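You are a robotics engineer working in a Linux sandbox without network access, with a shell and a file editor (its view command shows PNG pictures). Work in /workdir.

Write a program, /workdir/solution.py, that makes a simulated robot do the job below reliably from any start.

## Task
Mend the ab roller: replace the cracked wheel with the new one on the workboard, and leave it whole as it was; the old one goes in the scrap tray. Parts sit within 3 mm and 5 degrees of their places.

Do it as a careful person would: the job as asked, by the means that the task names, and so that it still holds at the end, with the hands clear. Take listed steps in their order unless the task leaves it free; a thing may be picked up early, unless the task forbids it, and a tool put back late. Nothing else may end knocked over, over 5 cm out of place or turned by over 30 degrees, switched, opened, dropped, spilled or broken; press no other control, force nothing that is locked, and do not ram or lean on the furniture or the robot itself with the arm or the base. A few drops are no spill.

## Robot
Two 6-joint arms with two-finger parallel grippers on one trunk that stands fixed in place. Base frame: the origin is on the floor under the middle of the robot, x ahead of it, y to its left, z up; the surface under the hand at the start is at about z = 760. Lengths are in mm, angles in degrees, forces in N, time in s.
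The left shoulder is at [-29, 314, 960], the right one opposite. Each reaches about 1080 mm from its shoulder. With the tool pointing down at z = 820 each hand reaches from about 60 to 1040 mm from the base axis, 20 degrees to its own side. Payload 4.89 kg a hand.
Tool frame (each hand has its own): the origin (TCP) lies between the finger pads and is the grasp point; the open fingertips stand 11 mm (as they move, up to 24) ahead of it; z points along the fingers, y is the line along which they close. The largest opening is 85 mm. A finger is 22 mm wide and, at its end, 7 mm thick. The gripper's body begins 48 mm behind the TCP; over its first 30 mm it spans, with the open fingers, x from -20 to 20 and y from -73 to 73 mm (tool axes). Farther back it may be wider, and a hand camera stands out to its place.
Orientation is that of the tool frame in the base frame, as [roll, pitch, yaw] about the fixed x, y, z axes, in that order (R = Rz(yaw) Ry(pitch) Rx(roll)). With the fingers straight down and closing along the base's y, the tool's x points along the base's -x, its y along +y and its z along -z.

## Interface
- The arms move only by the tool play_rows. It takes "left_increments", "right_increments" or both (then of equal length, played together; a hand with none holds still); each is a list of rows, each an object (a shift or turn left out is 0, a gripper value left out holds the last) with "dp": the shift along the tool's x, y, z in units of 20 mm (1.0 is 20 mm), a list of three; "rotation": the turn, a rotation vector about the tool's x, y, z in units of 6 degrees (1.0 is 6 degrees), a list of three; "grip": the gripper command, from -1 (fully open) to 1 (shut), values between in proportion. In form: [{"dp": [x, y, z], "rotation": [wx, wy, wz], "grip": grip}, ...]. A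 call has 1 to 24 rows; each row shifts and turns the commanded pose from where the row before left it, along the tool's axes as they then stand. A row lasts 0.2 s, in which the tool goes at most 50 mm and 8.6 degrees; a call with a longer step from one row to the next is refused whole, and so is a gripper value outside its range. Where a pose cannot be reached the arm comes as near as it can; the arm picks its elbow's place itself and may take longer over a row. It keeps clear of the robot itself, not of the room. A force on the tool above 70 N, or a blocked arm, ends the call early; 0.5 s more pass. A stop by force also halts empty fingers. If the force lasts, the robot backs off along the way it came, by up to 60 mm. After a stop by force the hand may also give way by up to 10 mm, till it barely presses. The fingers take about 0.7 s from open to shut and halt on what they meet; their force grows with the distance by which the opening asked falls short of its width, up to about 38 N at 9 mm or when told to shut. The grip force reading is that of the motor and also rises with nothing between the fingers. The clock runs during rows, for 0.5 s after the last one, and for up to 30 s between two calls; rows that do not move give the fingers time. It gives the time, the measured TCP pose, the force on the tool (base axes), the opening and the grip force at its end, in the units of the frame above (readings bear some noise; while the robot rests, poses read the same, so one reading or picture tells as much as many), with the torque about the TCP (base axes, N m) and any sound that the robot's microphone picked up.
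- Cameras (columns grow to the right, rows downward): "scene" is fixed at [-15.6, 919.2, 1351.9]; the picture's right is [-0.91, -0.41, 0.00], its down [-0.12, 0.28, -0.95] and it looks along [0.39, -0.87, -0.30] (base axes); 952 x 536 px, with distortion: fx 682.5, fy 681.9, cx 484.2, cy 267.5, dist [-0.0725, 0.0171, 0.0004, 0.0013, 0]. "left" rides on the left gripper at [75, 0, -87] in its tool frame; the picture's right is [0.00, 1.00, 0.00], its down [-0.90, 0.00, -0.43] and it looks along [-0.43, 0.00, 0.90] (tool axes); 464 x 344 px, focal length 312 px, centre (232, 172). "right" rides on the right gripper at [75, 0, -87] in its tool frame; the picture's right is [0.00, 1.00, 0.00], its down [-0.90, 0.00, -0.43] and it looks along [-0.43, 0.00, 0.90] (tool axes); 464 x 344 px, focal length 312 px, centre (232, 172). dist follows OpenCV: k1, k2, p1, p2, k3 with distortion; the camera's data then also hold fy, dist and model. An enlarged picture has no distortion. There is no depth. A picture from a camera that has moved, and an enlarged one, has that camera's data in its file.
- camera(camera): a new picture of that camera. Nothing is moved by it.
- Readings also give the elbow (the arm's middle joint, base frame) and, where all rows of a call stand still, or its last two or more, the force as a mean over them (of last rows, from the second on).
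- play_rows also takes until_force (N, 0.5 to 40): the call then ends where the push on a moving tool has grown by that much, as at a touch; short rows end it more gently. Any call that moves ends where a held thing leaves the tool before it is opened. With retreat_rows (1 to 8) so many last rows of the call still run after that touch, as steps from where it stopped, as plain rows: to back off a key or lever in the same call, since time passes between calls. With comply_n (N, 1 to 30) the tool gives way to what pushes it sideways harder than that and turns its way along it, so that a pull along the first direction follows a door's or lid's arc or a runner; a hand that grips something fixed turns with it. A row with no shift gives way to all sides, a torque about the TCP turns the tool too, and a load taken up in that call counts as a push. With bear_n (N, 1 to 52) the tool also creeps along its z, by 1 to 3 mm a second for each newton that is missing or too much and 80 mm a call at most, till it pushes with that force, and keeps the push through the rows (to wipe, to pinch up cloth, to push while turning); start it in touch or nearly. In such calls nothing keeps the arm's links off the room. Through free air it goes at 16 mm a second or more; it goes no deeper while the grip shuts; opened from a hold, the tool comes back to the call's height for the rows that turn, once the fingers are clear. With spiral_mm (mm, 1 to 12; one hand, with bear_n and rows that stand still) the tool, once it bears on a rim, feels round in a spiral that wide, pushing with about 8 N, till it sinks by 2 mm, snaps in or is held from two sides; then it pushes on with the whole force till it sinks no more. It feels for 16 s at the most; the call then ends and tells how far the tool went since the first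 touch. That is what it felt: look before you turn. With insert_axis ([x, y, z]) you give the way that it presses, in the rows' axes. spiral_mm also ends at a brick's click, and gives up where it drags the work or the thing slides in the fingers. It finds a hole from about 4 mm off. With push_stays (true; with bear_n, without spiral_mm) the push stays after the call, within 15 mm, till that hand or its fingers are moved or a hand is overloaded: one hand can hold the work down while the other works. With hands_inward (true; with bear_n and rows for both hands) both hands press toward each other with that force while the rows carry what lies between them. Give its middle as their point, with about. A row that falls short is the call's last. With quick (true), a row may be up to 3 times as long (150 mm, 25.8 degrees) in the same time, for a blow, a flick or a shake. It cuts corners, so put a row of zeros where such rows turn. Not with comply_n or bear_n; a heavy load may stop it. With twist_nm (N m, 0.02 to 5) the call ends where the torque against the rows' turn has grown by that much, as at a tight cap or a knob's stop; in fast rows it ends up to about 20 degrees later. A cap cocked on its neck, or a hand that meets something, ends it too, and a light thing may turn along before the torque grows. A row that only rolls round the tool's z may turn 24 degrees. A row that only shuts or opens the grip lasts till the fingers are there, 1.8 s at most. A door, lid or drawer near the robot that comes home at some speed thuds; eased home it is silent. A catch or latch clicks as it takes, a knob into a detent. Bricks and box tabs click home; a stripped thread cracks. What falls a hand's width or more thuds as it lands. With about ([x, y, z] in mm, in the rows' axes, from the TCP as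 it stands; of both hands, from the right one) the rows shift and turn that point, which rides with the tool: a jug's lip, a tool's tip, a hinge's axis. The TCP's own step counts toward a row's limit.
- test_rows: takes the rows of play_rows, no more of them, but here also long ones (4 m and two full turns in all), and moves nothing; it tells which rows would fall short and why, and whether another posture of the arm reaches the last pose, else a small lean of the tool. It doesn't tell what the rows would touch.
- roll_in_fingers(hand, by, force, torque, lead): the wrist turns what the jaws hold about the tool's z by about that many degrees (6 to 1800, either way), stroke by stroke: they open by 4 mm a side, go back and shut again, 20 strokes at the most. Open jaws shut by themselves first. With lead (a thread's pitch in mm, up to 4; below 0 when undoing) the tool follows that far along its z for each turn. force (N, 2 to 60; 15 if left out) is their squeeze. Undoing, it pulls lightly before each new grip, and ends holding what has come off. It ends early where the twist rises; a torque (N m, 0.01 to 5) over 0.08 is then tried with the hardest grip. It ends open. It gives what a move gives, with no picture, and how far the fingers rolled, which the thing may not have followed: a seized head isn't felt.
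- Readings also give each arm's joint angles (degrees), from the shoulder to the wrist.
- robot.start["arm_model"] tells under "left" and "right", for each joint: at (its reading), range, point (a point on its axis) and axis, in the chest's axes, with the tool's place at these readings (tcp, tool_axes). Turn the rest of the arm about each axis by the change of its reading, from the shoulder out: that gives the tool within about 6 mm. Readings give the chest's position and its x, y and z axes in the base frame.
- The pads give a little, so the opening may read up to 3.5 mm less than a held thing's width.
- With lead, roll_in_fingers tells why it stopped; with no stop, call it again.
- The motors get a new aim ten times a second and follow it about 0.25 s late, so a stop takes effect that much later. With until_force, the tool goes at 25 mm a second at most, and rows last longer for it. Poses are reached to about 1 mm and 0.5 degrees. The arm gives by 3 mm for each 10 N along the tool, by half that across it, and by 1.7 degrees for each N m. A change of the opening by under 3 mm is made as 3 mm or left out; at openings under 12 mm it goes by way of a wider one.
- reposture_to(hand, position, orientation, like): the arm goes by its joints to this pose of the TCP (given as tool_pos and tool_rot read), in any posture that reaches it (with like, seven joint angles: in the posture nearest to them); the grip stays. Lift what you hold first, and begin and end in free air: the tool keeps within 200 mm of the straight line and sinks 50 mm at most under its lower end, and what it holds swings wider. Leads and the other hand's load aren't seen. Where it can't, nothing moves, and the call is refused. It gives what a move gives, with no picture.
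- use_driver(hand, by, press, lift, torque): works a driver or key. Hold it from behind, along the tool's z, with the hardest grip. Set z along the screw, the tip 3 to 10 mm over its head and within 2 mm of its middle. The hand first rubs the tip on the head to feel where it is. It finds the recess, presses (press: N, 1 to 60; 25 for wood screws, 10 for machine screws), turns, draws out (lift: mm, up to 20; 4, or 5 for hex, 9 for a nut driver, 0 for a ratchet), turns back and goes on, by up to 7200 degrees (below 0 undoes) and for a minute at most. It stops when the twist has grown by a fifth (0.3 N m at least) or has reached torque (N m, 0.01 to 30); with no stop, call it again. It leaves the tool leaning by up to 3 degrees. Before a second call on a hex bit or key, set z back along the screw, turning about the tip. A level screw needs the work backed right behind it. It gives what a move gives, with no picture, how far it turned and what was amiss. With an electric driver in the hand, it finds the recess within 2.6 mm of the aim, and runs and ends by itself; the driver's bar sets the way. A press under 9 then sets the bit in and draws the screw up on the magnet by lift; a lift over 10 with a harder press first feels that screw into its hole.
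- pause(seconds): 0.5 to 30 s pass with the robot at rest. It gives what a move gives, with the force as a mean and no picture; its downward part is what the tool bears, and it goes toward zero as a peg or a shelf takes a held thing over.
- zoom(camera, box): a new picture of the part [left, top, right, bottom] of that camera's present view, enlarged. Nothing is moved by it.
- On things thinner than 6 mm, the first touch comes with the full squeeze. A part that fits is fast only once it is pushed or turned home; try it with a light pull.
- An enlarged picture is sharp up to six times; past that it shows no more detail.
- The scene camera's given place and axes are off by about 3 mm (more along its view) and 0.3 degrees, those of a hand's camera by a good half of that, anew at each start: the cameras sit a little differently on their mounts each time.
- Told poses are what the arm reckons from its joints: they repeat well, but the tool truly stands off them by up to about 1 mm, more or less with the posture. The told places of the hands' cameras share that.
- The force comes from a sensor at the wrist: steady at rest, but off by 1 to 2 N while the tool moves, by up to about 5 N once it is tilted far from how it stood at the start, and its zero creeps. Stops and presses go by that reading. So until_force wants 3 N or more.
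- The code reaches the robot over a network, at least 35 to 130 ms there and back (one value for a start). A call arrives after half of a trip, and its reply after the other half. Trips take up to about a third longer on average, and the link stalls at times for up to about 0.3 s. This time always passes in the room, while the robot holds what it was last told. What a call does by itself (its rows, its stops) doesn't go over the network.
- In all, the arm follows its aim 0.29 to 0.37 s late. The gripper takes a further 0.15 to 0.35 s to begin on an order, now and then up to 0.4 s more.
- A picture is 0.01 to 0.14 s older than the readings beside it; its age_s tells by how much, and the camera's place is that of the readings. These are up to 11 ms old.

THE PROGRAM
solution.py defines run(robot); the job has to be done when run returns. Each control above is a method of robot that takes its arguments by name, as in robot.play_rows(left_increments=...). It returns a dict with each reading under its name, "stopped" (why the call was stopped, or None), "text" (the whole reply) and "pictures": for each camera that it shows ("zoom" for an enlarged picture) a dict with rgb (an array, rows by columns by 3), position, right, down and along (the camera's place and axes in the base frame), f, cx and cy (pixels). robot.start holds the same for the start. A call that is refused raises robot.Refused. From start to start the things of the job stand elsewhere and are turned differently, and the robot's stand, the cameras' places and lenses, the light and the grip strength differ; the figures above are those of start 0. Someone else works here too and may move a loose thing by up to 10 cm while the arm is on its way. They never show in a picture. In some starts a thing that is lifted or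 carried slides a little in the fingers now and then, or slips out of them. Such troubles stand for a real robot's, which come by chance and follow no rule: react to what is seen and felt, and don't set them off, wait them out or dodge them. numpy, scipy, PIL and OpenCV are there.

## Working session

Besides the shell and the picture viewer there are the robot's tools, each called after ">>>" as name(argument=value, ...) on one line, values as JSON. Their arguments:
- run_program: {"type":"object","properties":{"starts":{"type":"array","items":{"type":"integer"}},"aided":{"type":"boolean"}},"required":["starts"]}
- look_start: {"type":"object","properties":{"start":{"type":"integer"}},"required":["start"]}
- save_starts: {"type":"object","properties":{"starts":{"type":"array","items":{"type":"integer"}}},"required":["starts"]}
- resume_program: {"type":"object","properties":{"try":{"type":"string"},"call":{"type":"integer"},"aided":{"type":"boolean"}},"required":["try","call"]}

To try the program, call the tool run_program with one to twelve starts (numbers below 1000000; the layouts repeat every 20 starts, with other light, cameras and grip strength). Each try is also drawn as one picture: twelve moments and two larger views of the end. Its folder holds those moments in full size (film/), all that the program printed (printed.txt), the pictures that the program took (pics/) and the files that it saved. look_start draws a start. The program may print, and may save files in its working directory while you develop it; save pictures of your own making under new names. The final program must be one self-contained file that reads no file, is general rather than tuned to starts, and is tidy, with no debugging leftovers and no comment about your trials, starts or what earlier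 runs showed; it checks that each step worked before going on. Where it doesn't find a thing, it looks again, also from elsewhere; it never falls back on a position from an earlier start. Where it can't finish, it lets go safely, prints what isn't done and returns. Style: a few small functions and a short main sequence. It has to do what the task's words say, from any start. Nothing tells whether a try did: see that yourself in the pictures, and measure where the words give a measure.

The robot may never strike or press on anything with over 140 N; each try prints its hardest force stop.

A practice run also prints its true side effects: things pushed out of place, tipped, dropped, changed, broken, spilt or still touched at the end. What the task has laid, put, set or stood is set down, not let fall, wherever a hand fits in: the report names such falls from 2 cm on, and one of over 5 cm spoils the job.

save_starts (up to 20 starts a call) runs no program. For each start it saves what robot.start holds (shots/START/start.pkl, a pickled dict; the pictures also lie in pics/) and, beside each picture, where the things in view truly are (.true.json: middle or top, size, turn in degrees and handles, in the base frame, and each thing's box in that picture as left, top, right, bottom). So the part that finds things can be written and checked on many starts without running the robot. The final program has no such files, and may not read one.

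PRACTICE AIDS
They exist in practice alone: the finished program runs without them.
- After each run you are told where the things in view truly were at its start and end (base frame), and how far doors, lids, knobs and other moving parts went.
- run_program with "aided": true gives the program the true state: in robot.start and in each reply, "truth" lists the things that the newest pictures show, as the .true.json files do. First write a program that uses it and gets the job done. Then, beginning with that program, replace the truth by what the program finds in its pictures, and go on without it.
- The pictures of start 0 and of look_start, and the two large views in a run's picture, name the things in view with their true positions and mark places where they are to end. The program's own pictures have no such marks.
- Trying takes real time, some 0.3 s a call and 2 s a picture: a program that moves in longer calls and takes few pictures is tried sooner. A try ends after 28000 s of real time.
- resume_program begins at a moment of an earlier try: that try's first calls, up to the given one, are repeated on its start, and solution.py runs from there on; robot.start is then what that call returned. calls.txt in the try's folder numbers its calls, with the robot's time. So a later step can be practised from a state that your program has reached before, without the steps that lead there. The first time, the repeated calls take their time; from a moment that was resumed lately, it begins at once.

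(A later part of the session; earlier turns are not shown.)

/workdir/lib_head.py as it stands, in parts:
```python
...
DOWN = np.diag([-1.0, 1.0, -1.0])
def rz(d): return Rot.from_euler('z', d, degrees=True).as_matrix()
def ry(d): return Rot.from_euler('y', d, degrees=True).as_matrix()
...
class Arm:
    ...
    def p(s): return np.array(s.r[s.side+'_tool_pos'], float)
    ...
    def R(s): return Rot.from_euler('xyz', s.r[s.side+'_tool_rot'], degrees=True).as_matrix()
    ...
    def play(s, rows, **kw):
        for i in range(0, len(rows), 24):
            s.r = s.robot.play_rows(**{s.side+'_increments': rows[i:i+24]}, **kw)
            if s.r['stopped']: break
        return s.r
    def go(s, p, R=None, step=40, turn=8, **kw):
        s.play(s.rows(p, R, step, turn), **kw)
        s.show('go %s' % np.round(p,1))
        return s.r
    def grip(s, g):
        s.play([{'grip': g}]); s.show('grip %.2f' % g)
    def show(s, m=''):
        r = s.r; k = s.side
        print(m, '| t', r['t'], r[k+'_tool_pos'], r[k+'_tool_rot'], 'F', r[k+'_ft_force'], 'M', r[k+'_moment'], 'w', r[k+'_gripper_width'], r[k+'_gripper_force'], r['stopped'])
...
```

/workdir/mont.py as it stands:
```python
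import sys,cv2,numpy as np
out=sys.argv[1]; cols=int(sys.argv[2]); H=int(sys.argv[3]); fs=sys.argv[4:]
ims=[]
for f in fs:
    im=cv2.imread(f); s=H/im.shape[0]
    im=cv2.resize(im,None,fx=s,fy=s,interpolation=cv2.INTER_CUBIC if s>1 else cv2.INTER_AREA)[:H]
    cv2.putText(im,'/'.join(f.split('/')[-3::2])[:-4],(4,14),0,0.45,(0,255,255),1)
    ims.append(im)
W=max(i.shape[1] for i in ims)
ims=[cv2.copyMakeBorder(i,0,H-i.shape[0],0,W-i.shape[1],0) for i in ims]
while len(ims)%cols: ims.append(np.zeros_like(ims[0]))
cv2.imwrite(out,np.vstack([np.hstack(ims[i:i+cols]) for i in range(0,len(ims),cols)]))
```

View /workdir/pics/m.png

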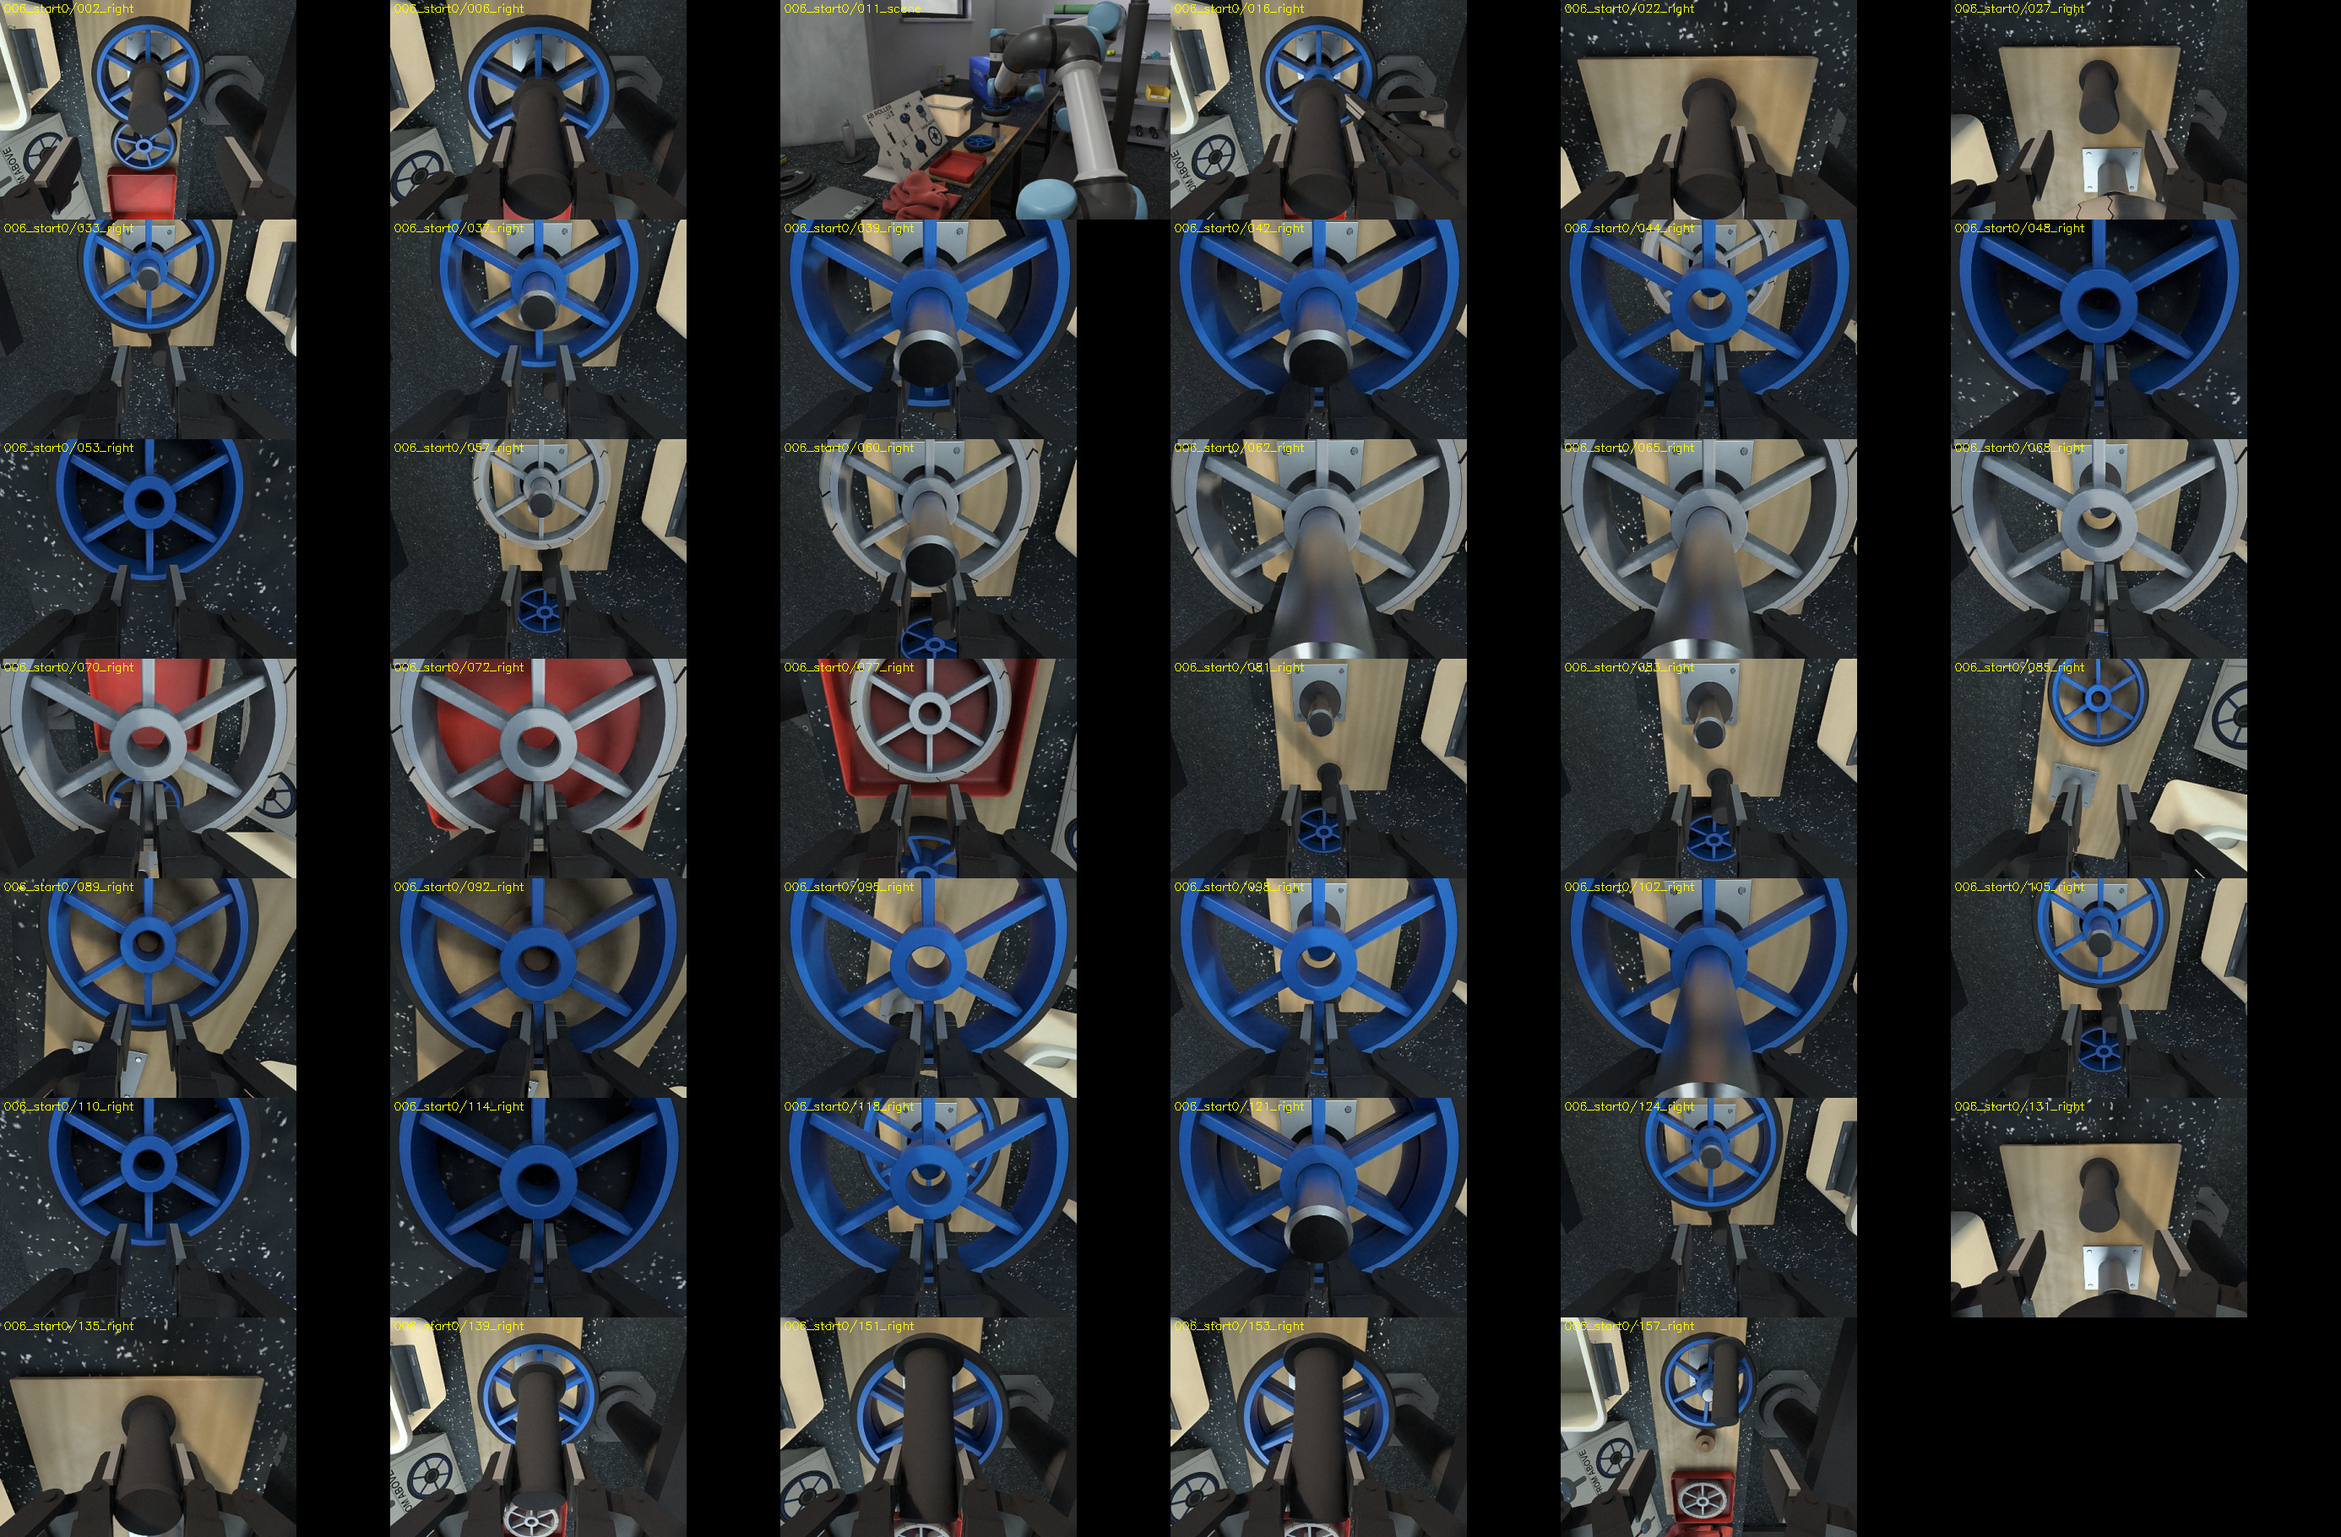

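```bash
cd /workdir; sed -n 108,118p runs/006_start0/calls.txt; cat lib_head.py > solution.py; cat >> solution.py <<'E'
def truth(r):
    for t in r.get('truth', []):
        if 'grip' in t['name']:
            print('     ', t['name'], t['centre'], t.get('yaw'), t.get('tilt'))
def run(robot):
    a = Arm(robot, 'right'); a.show()
    c = np.array([465,-355,0.]); g = c+[20,-150,0]
    Rr = rz(90) @ DOWN
    def pic(): truth(robot.camera(camera='right'))
    pic()
    a.go(g+[0,0,1090], Rr); pic(); print(a.r['text'][-300:])
    a.go(g+[0,0,1130], Rr); pic()
    a.go(c+[0,0,1130], Rr); pic()
    a.go(g+[0,0,1130], Rr); pic()
    a.go(g+[0,0,930], Rr); pic()
    a.go(g+[0,0,1130], Rr); pic()
E
```

```text
108 151.3 s play_rows
109 151.4 s camera
110 153.8 s play_rows
111 155.4 s play_rows
112 155.5 s camera
113 157.6 s play_rows
114 159.2 s play_rows
115 160.2 s play_rows
116 160.3 s camera
117 162.5 s play_rows
118 164.3 s play_rows
```

>>> resume_program(try="runs/006_start0", call=111, aided=true)

```text
start 0: the program ran to its end; ended at 167 s after 13 calls; force stops 0; side effects: ab grip is still touched; picture: runs/007_start0/film.png
truly, at the start (base frame, mm): wheel middle [475.0, -170.0, 814.0], turned -76.0 degrees; wheel middle [465.0, -355.0, 929.0], turned -90.0 degrees; roller grip middle [465.0, -355.0, 998.0], turned -90.0 degrees; cracked wheel middle [465.0, -355.0, 899.0], turned -90.0 degrees; scrap top [483.0, 22.0, 778.0], turned -90.0 degrees; A-marked box front latch middle [633.0, -373.0, 911.0], turned to 165.0 degrees (shut 0.0, open 165.0); grey latch tongue middle [623.0, -373.0, 904.0], turned to 0.0 degrees (shut 0.0, open 20.0); roller axle middle [465.0, -355.0, 883.0], turned -90.0 degrees
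truly, at the end (base frame, mm): wheel middle [466.0, -355.0, 899.0], turned -90.0 degrees; wheel middle [466.0, -355.0, 929.0], turned -90.0 degrees; roller grip middle [485.0, -505.0, 1091.0], turned -89.0 degrees; cracked wheel middle [484.0, 22.0, 793.0], turned -90.0 degrees; scrap top [483.0, 22.0, 778.0], turned -90.0 degrees; A-marked box front latch middle [633.0, -373.0, 911.0], turned to 165.0 degrees (shut 0.0, open 165.0); grey latch tongue middle [623.0, -373.0, 904.0], turned to 0.0 degrees (shut 0.0, open 20.0); roller axle middle [466.0, -355.0, 883.0], turned -91.0 degrees; A-marked box middle [774.0, -373.0, 848.0], turned 0.0 degrees; red gym shorts middle [502.0, 266.0, 790.0], its own corners (two of the hem, then the upper outer ends) [[458.0, 154.0, 785.0], [431.0, 268.0, 761.0], [578.0, 302.0, 762.0], [478.0, 132.0, 767.0]], the middle of its top edge [625.0, 232.0, 776.0], 19% lying open
truly, parts that move: A-marked box front latch turns from 0 (shut) to 165 (open) degrees: 165 at the start, 165 to 165 on the way, 165 at the end; grey latch tongue turns from 0 (shut) to 20 (open) degrees: 0 at the start, 0 to 0 on the way, 0 at the end; kitchen scale tare button slides from 0 (shut) to 2 (open) mm: -0 at the start, -0 to -0 on the way, -0 at the end
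 | t 155.4 [484.8, -504.9, 854.3] [-179.9, -0.1, -90.0] F [0.6, -0.8, 1.2] M [0.13, 0.13, 0.02] w 32.8 38.3 None
      roller grip [485.0, -506.0, 827.0] -90.0 0
go [ 485. -505. 1090.] | t 157.5 [485.1, -505.2, 1090.4] [-179.9, -0.1, -90.0] F [0.1, -0.7, -0.5] M [0.12, 0.06, 0.03] w 32.8 37.6 None
      roller grip [485.0, -506.0, 1051.0] -89.0 0
th: 32.8
right_gripper_force: 37.6
right_joint angles: [-29.3, -10.5, 0.0, 107.2, 96.8, 90.0, -119.3]
right_elbow: [-4.0, -376.1, 1378.1]
right joints allow a turn about the tool's z of: [290.0, -50.0]
chest position: [0.0, -0.2, 960.0]
chest axes: [[1.0, 0.0, 0.0], [0.0, 1.0, 0.0], [0.0, 0.0, 1.0]]
go [ 485. -505. 1130.] | t 158.6 [485.1, -505.3, 1129.7] [179.8, 0.0, -90.0] F [-0.5, 0.0, -0.2] M [0.02, -0.02, 0.02] w 32.8 37.1 None
      roller grip [484.0, -506.0, 1090.0] -89.0 0
go [ 465. -355. 1130.] | t 160.3 [465.6, -354.0, 1130.1] [-180.0, 0.2, -90.0] F [-0.1, -0.4, -0.5] M [0.08, -0.02, 0.02] w 32.8 37.5 None
      roller grip [465.0, -355.0, 1091.0] -89.0 0
go [ 485. -505. 1130.] | t 162.2 [485.0, -505.8, 1130.1] [-179.9, 0.1, -90.0] F [0.3, -0.1, -0.4] M [0.02, 0.07, 0.01] w 32.8 37.9 None
      roller grip [484.0, -506.0, 1091.0] -89.0 0
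go [ 485. -505.  930.] | t 164.3 [484.8, -505.6, 930.0] [-179.9, -0.3, -90.0] F [-0.5, -0.5, 0.3] M [0.08, -0.05, 0.03] w 32.8 37.4 None
      roller grip [485.0, -506.0, 890.0] -89.0 0
go [ 485. -505. 1130.] | t 166.4 [485.2, -504.7, 1130.2] [179.8, 0.1, -90.0] F [0.0, -0.5, -0.8] M [0.07, 0.03, 0.01] w 32.8 37.6 None
      roller grip [485.0, -505.0, 1091.0] -89.0 0
```

```bash
cd /workdir; P=runs/006_start0/pics; python3 mont.py pics/m.png 3 688 $P/037_right.png $P/060_right.png $P/068_right.png $P/083_right.png $P/098_right.png $P/135_right.png
```

```text
(no output)
```

View /workdir/pics/m.png

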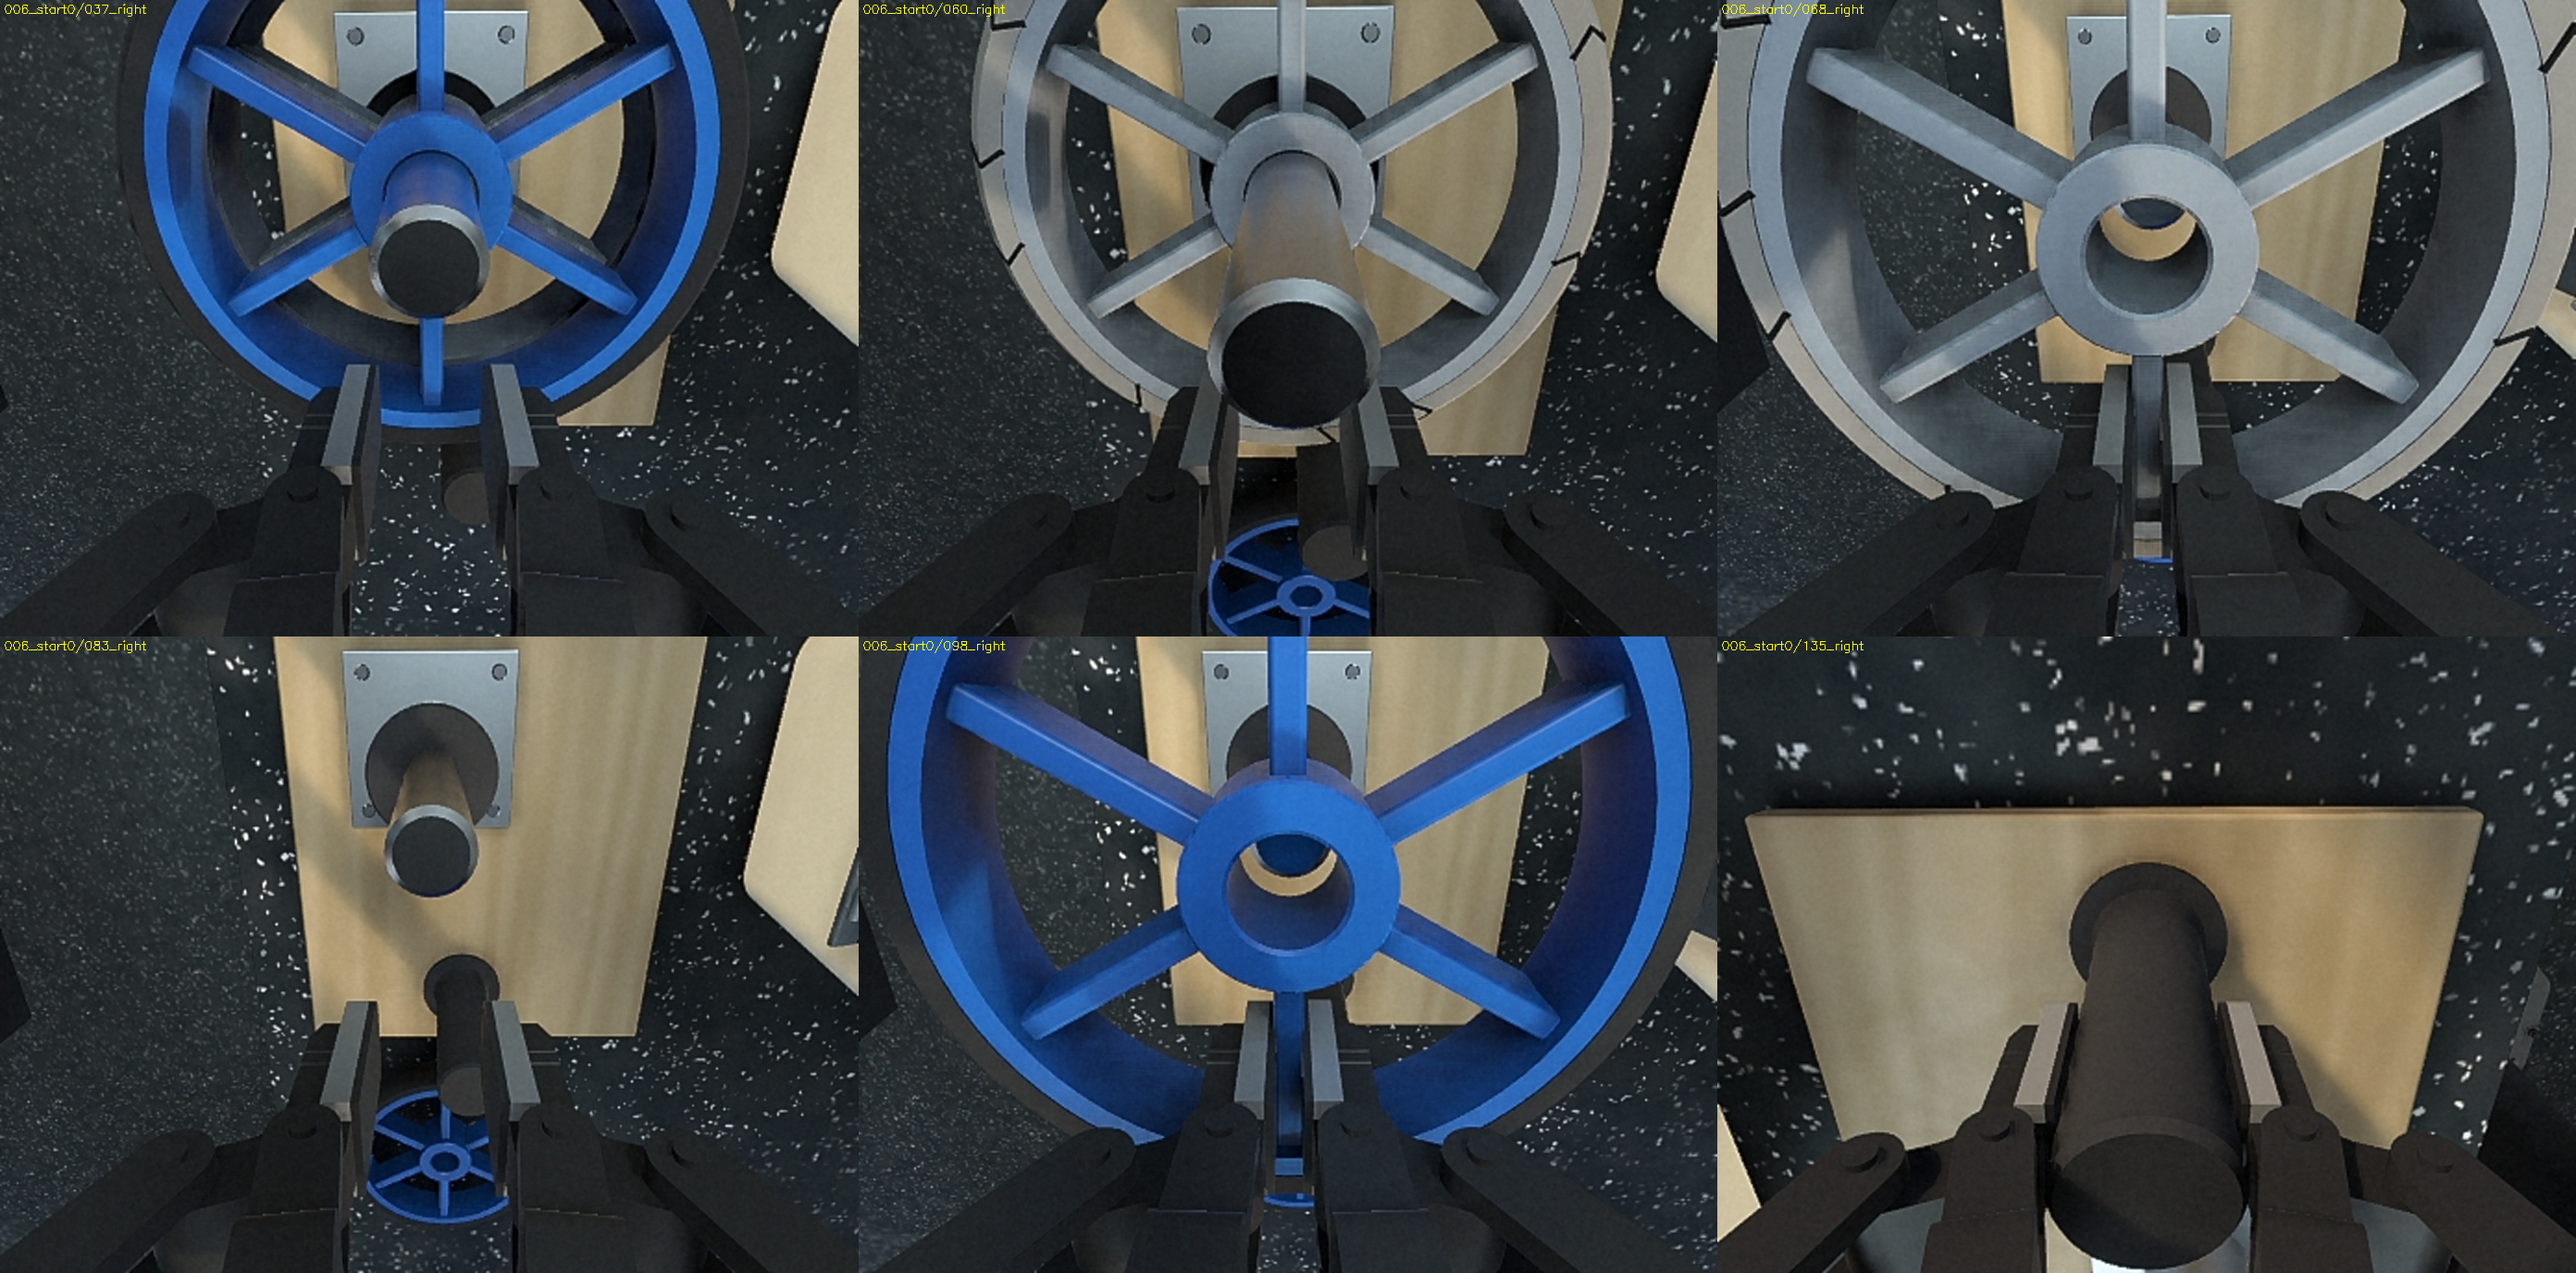

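```bash
cd /workdir; cat > vis0.py <<'E'
import json,cv2,numpy as np
def load(path):
    d=json.load(open(path[:-4]+'.json')); d={k:(np.array(v) if isinstance(v,list) else v) for k,v in d.items()}
    d['rgb']=cv2.imread(path)[:,:,::-1].copy(); return d
def project(p,X):
    q=(np.asarray(X,float)-p['position'])@np.array([p['right'],p['down'],p['along']]).T
    return q[...,:2]/q[...,2:]*p['f']+[p['cx']-.5,p['cy']-.5]
def rect(p,c,half,res):
    g=np.arange(-half,half+1e-6,res); x,y=np.meshgrid(g,g,indexing='ij')
    uv=project(p,np.stack([x+c[0],y+c[1],0*x+c[2]],-1)).astype(np.float32)
    return cv2.remap(p['rgb'],uv[...,0],uv[...,1],cv2.INTER_CUBIC)
E
python3 - <<'E'
from vis0 import *
P='runs/006_start0/pics/'
def ann(im,half,res,radii):
    c=int(half/res)
    for r in radii:
        for a in range(0,360,15):
            cv2.circle(im,(int(c+r/res*np.cos(np.radians(a))),int(c+r/res*np.sin(np.radians(a)))),1,(255,255,0),-1)
    return im
ims=[ann(rect(load('runs/003_start0/pics/013_right.png'),[475,-170,829],80,.2),80,.2,[10,20,60,70,75]),
 ann(rect(load(P+'089_right.png'),[475,-170,829],80,.2),80,.2,[10,20,60,70,75]),
 ann(rect(load(P+'060_right.png'),[465,-355,914],80,.2),80,.2,[10,20,60,70,75]),
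 ann(rect(load(P+'083_right.png'),[465,-355,989],20,.05),20,.05,[5,8,10]),
 ann(rect(load(P+'131_right.png'),[485,-505,880],40,.1),40,.1,[15,20,25]),
 ann(rect(load(P+'131_right.png'),[485,-505,778],40,.1),40,.1,[15,20,25]),
]
cv2.imwrite('pics/m.png',np.vstack([np.hstack(ims[:3]),np.hstack(ims[3:])])[:,:,::-1])
E
```

```text
(no output)
```

View /workdir/pics/m.png

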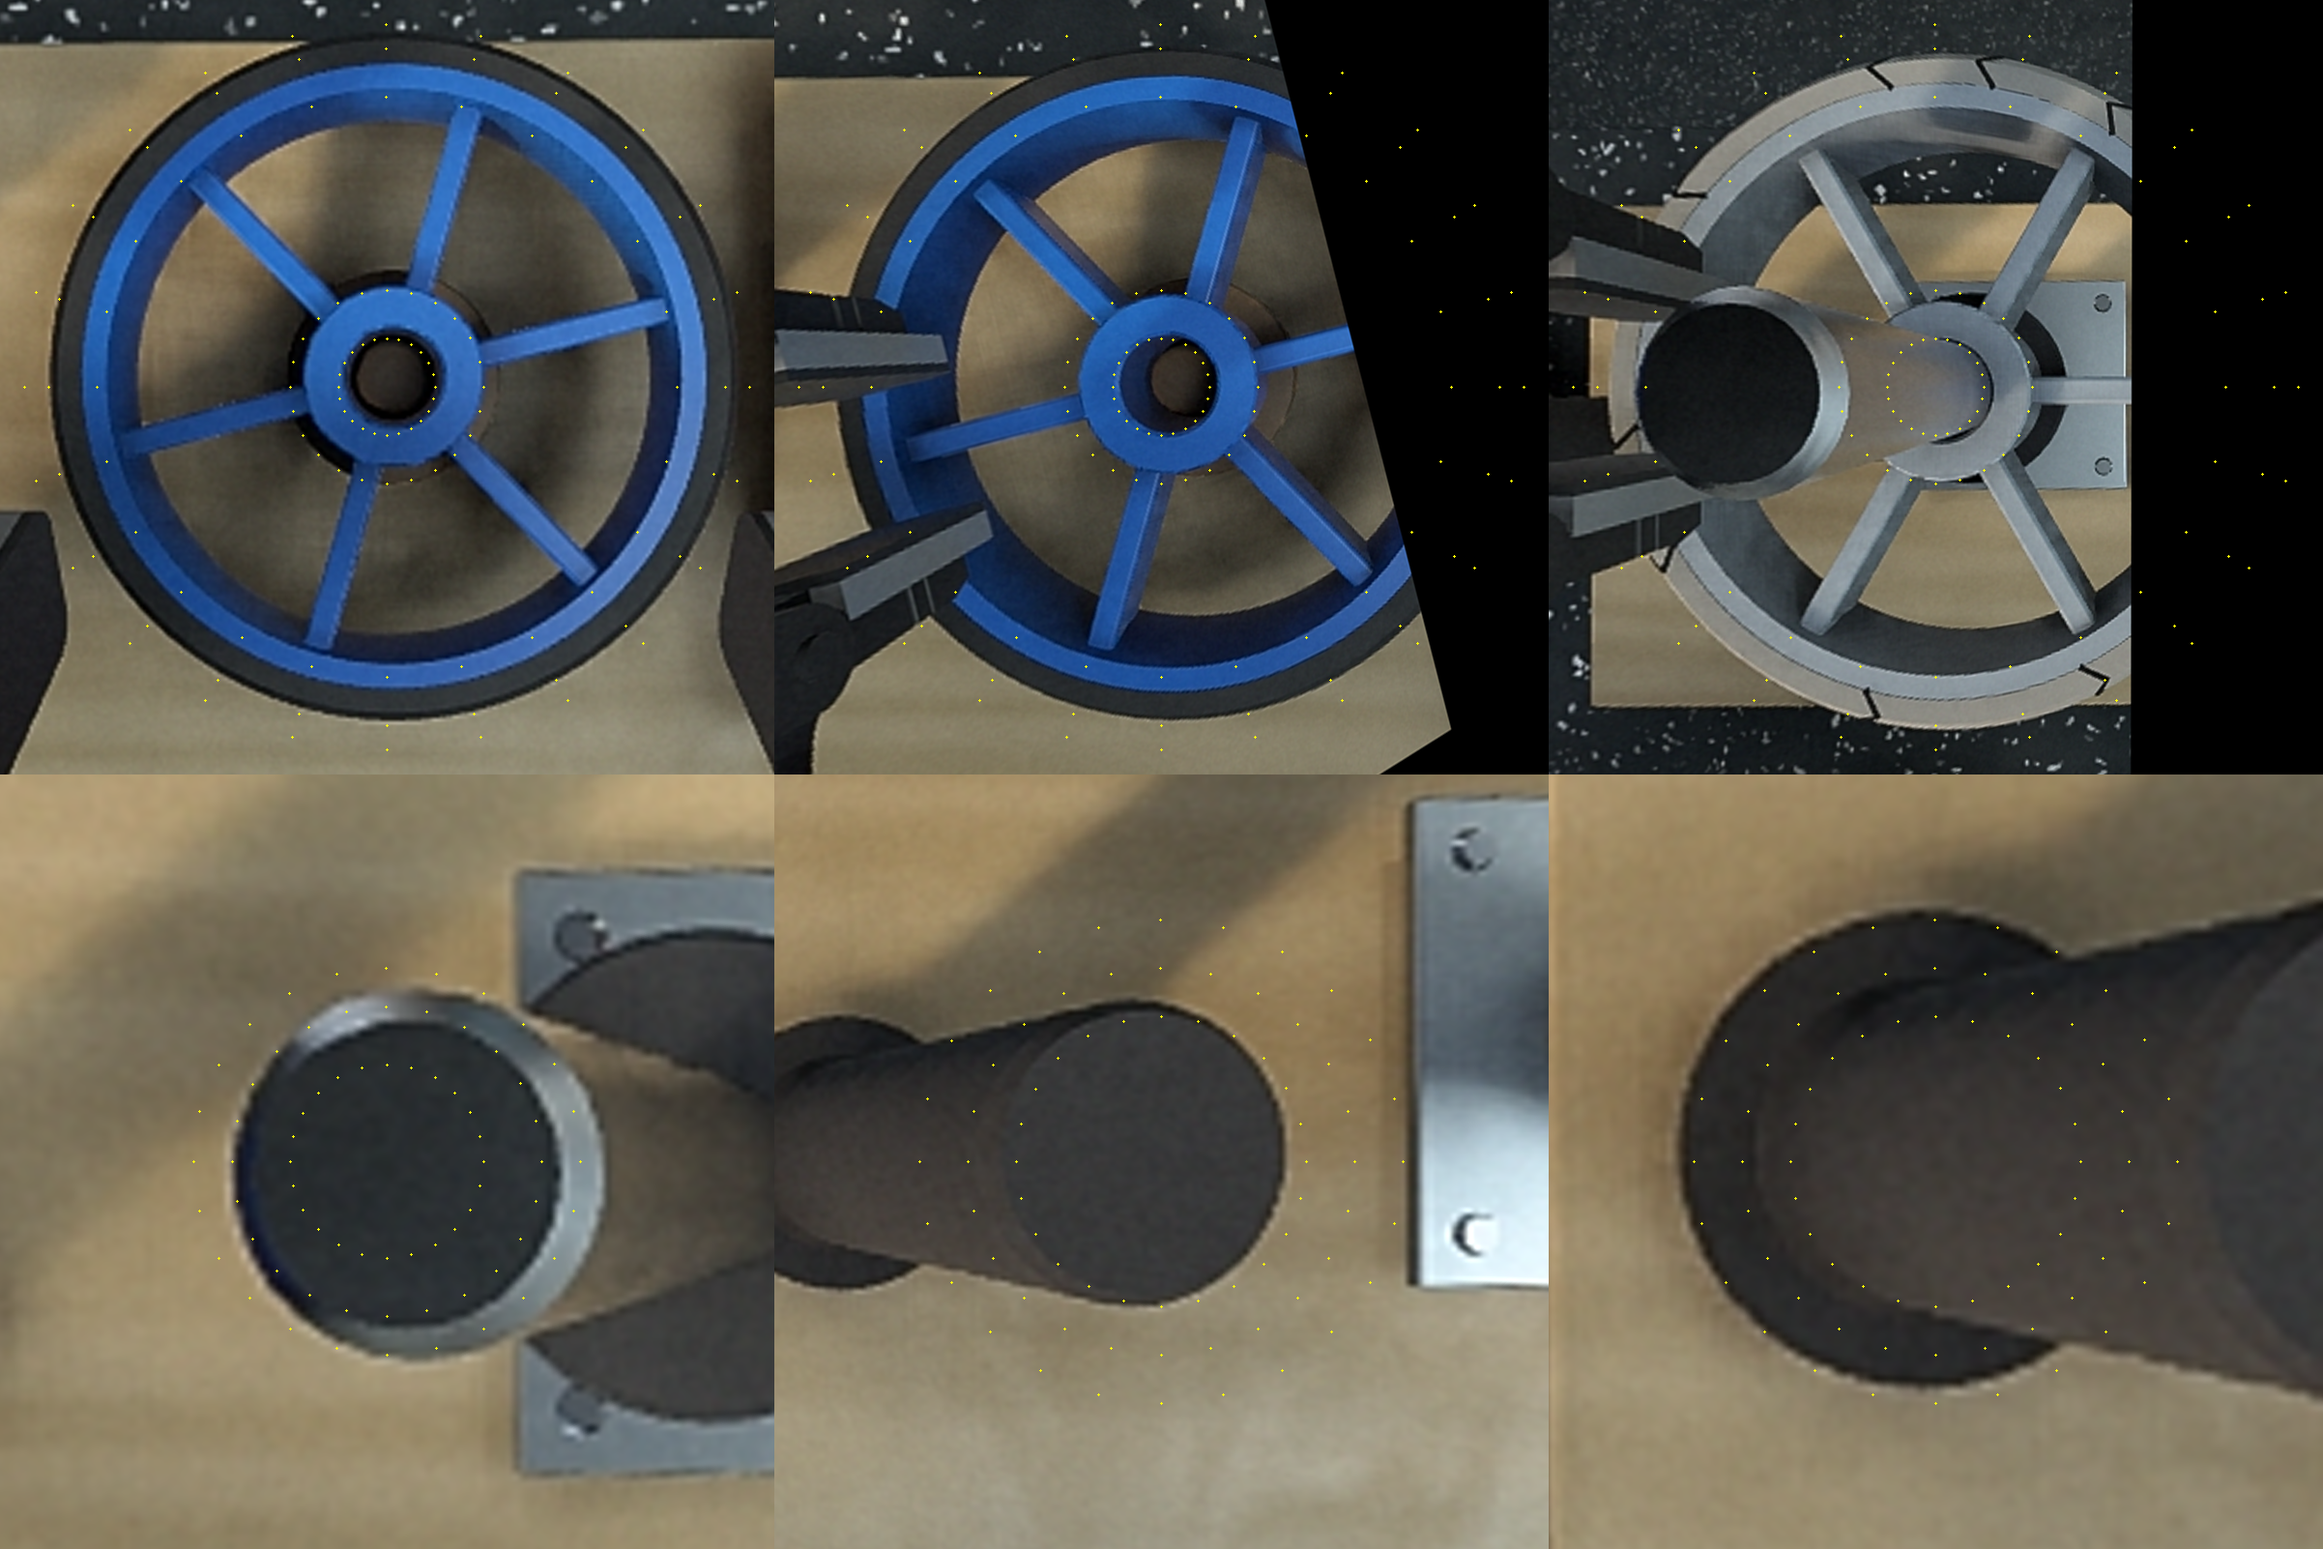

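```bash
cd /workdir; cat lib_head.py > solution.py; cat >> solution.py <<'E'
import pickle
def u(d): return np.array([np.cos(np.radians(d)), np.sin(np.radians(d)), 0])
class Stop(Exception): pass
def run(robot):
    data=[]
    try: job(robot,data)
    except Stop as e: print('STOPPED',e)
    pickle.dump(data,open('data.pkl','wb'))
def job(robot,data):
    a = Arm(robot, 'right'); l = Arm(robot, 'left')
    Arm.show=lambda s,m='': print('   stop:',m,s.r['stopped'][:150],s.p) if s.r['stopped'] and 'as much as was asked' not in s.r['stopped'] else None
    known={}
    def note(r):
        ws=[t for t in r['truth'] if t['name']=='wheel']
        for t in r['truth']:
            n=t['name']
            if n=='wheel':
                if 'new' not in known and t['centre'][2]<880: n='new'
                elif 'good' not in known and t['centre'][2]>880: n='good'
                else: n=min([k for k in('new','good') if k in known],key=lambda k:np.linalg.norm(pos(k)-t['centre']) if k!=held[0] else np.linalg.norm(a.p-t['centre'])-44)
            n={'cracked wheel':'old','roller grip':'grip','roller axle':'axle','scrap':'tray'}.get(n,n)
            if n in('new','good','old','grip','axle','tray'):
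                if n in known and n!=held[0] and np.linalg.norm(pos(n)-t.get('centre',t.get('top')))>4: print('!! MOVED',n,pos(n),known[n].get('yaw'),'->',t.get('centre',t.get('top')),t.get('yaw'),t.get('tilt'),'t',a.r['t'],'hand',a.p)
                known[n]=t
    held=[None]
    def pos(n): return np.array(known[n].get('centre',known[n].get('top')))
    def pic(label):
        r=robot.camera(camera='right'); note(r)
        data.append(dict(label=label,pic=r['pictures']['right'],p=a.p,R=a.R,w=a.r['right_gripper_width'],truth={k:dict(v) for k,v in known.items()},held=held[0]))
        if held[0]:
            rel=a.R.T@(pos(held[0])-a.p)
            print(label,'in hand',rel.round(1),'tilt',known[held[0]]['tilt'],'yaw',known[held[0]]['yaw'],'w',a.r['right_gripper_width'],'Fz',a.r['right_ft_force'][2],'t',a.r['t'])
            if a.r['right_gripper_width']<3 or np.linalg.norm(rel)>90:
                print('!! DROPPED',held[0],known[held[0]],a.r['text'][-400:]); held[0]=None
                a.go([a.p[0],a.p[1],1150]); pic('dropped'); robot.camera(camera='scene'); raise Stop('drop')
    def opening(w): a.grip(1-2*w/85)
    note(robot.start)
    c=pos('old')*[1,1,0]
    l.go([400,330,1220],DOWN); a.r=l.r
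    Rg=rz(90)@DOWN; R=rz(-90)@DOWN; S=42
    def at(hub,z,az=-90): return np.array([hub[0],hub[1],z])+u(az)*S
    a.go(c+[0,0,1110],Rg); pic('roller')
    a.go(c+[0,0,1016],Rg,step=20); a.grip(1); held[0]='grip'; pic('grip grasped')
    l.r=a.r; l.grip(1)
    Rl = rz(-30) @ ry(-40) @ DOWN
    tcp = c + u(150)*48+[0,0,941] - Rl @ [11,0,24]
    l.go(tcp+u(150)*60+[0,0,80], Rl); l.go(tcp+[0,0,10], Rl, step=20)
    print('left',l.p,tcp,l.r['left_joint angles'],l.r['left_elbow'])
    l.go(tcp+[0,0,-10], Rl, step=5, until_force=8); a.r=l.r
    f=[]
    for i in range(8):
        a.play([{'dp':[0,0,-3/20]}]); f.append(a.r['right_ft_force'][2])
        if i>1 and f[-1]>-3: break
    print('pull',f)
    a.go(c+[0,0,1100],Rg,step=10); pic('grip lifted')
    l.r=a.r; l.go(tcp+u(150)*60+[0,0,80], Rl); l.go([400,330,1220],DOWN); a.r=l.r
    def lower(n,xy,zc,Rt,label):
        off=a.p-pos(n); t=np.array([xy[0],xy[1],zc])+off
        a.go([t[0],t[1],a.p[2]],Rt); pic(label+' carried')
        off=a.p-pos(n); t=np.array([xy[0],xy[1],zc])+off
        a.go(t+[0,0,25],Rt); pic(label+' low')
        off=a.p-pos(n); t=np.array([xy[0],xy[1],zc])+off
        a.go(t-[0,0,8],Rt,step=4,until_force=4); opening(60 if n=='grip' else 22); note(a.r); held[0]=None
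        a.go(a.p+[0,0,70],Rt); known[n]['centre']=[xy[0],xy[1],zc]; pic(label+' placed')
    lower('grip',c+[20,-150,0],827,Rg,'grip')
    a.go([a.p[0],a.p[1],1060]); a.go(at(c,1060),DOWN); opening(22)
    def take(n):
        for i in range(3):
            h=pos(n); az=-90+(known[n]['yaw']+90+30)%60-30; Rt=rz(az)@DOWN
            a.go(at(h,max(a.p[2],1050) if i==0 else a.p[2],az),Rt); pic(n+' high')
            if np.linalg.norm(pos(n)-h)>4: continue
            a.go(at(h,h[2]+60,az),Rt); pic(n+' near')
            if np.linalg.norm(pos(n)-h)<=4: break
        h=pos(n); a.go(at(h,h[2]+13,az),Rt,step=10,until_force=8)
        a.grip(1); held[0]=n; pic(n+' grasped')
        a.go([a.p[0],a.p[1],1060],Rt,step=10 if h[2]>880 else 30); pic(n+' lifted')
    take('good'); lower('good',c+[10,-290,0],775,R,'good'); a.go([a.p[0],a.p[1],1050])
    take('old'); lower('old',pos('tray'),793,R,'old'); a.go([a.p[0],a.p[1],1050])
    def thread(n,zc,Rt):
        ax=pos('axle'); a.go([*(ax[:2]+(a.p-pos(n))[:2]),a.p[2]],Rt); pic(n+' over axle')
        for i in range(2):
            d=pos('axle')-pos(n); a.go([*(a.p+d)[:2],a.p[2]+(989+(15 if n!='grip' else 53)+8-pos(n)[2])],Rt); pic(n+' aimed')
        z=a.p[2]+zc-pos(n)[2]
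        a.go([*a.p[:2],z-8],Rt,step=5,until_force=5); print('threaded to',a.p[2]-z); pic(n+' threaded')
        if n=='grip':
            f=[]
            for i in range(7):
                a.play([{'dp':[0,0,2/20]}]); f.append((a.r['right_ft_force'][2],round(a.p[2]-z,1)))
                if 'sound' in a.r['text'] or 'click' in a.r['text']: print([x for x in a.r['text'].split('\n') if 'sound' in x or 'click' in x],a.r.keys())
                if f[-1][0]>35: break
            print('push',f); pic('pushed')
            a.go([*a.p[:2],z],Rt,step=3); a.go([*a.p[:2],z+4],Rt,step=2); print('test pull',a.r['right_ft_force']); pic('pulled')
            a.go([*a.p[:2],z-1],Rt,step=2)
        opening(60 if n=='grip' else 22); held[0]=None; known[n]['centre']=[ax[0],ax[1],zc]
        a.go([*a.p[:2],1030 if n!='grip' else 1110],Rt); pic(n+' on')
    a.go(at(c,1050),R); a.go(at(c,1025),R); pic('axle'); a.go(at(c,1050),R)
    take('new'); a.go(a.p,R); thread('new',899,R); a.go([*a.p[:2],1050])
    take('good'); a.go(a.p,R); thread('good',929,R)
    a.go([*a.p[:2],1060]); a.go(c+[0,0,1060],DOWN); a.go(c+[0,0,1060],Rg); opening(60); pic('axle for grip')
    for i in range(3):
        g=pos('grip')*[1,1,0]; a.go(g+[0,0,a.p[2]],Rg); a.go(g+[0,0,930],Rg); pic('grip near')
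        if np.linalg.norm(pos('grip')[:2]-g[:2])<4: break
        a.go([*a.p[:2],1060])
    a.go(g+[0,0,845],Rg,step=10,until_force=8); a.grip(1); held[0]='grip'; pic('grip grasped')
    a.go(g+[0,0,900],Rg); pic('grip raised')
    a.go(g+[0,0,1110],Rg); pic('grip lifted')
    thread('grip',998,Rg)
    print('END',{k:(v.get('centre'),v.get('yaw'),v.get('tilt')) for k,v in known.items()})
E
cp solution.py aided1.py
```

```text
(no output)
```

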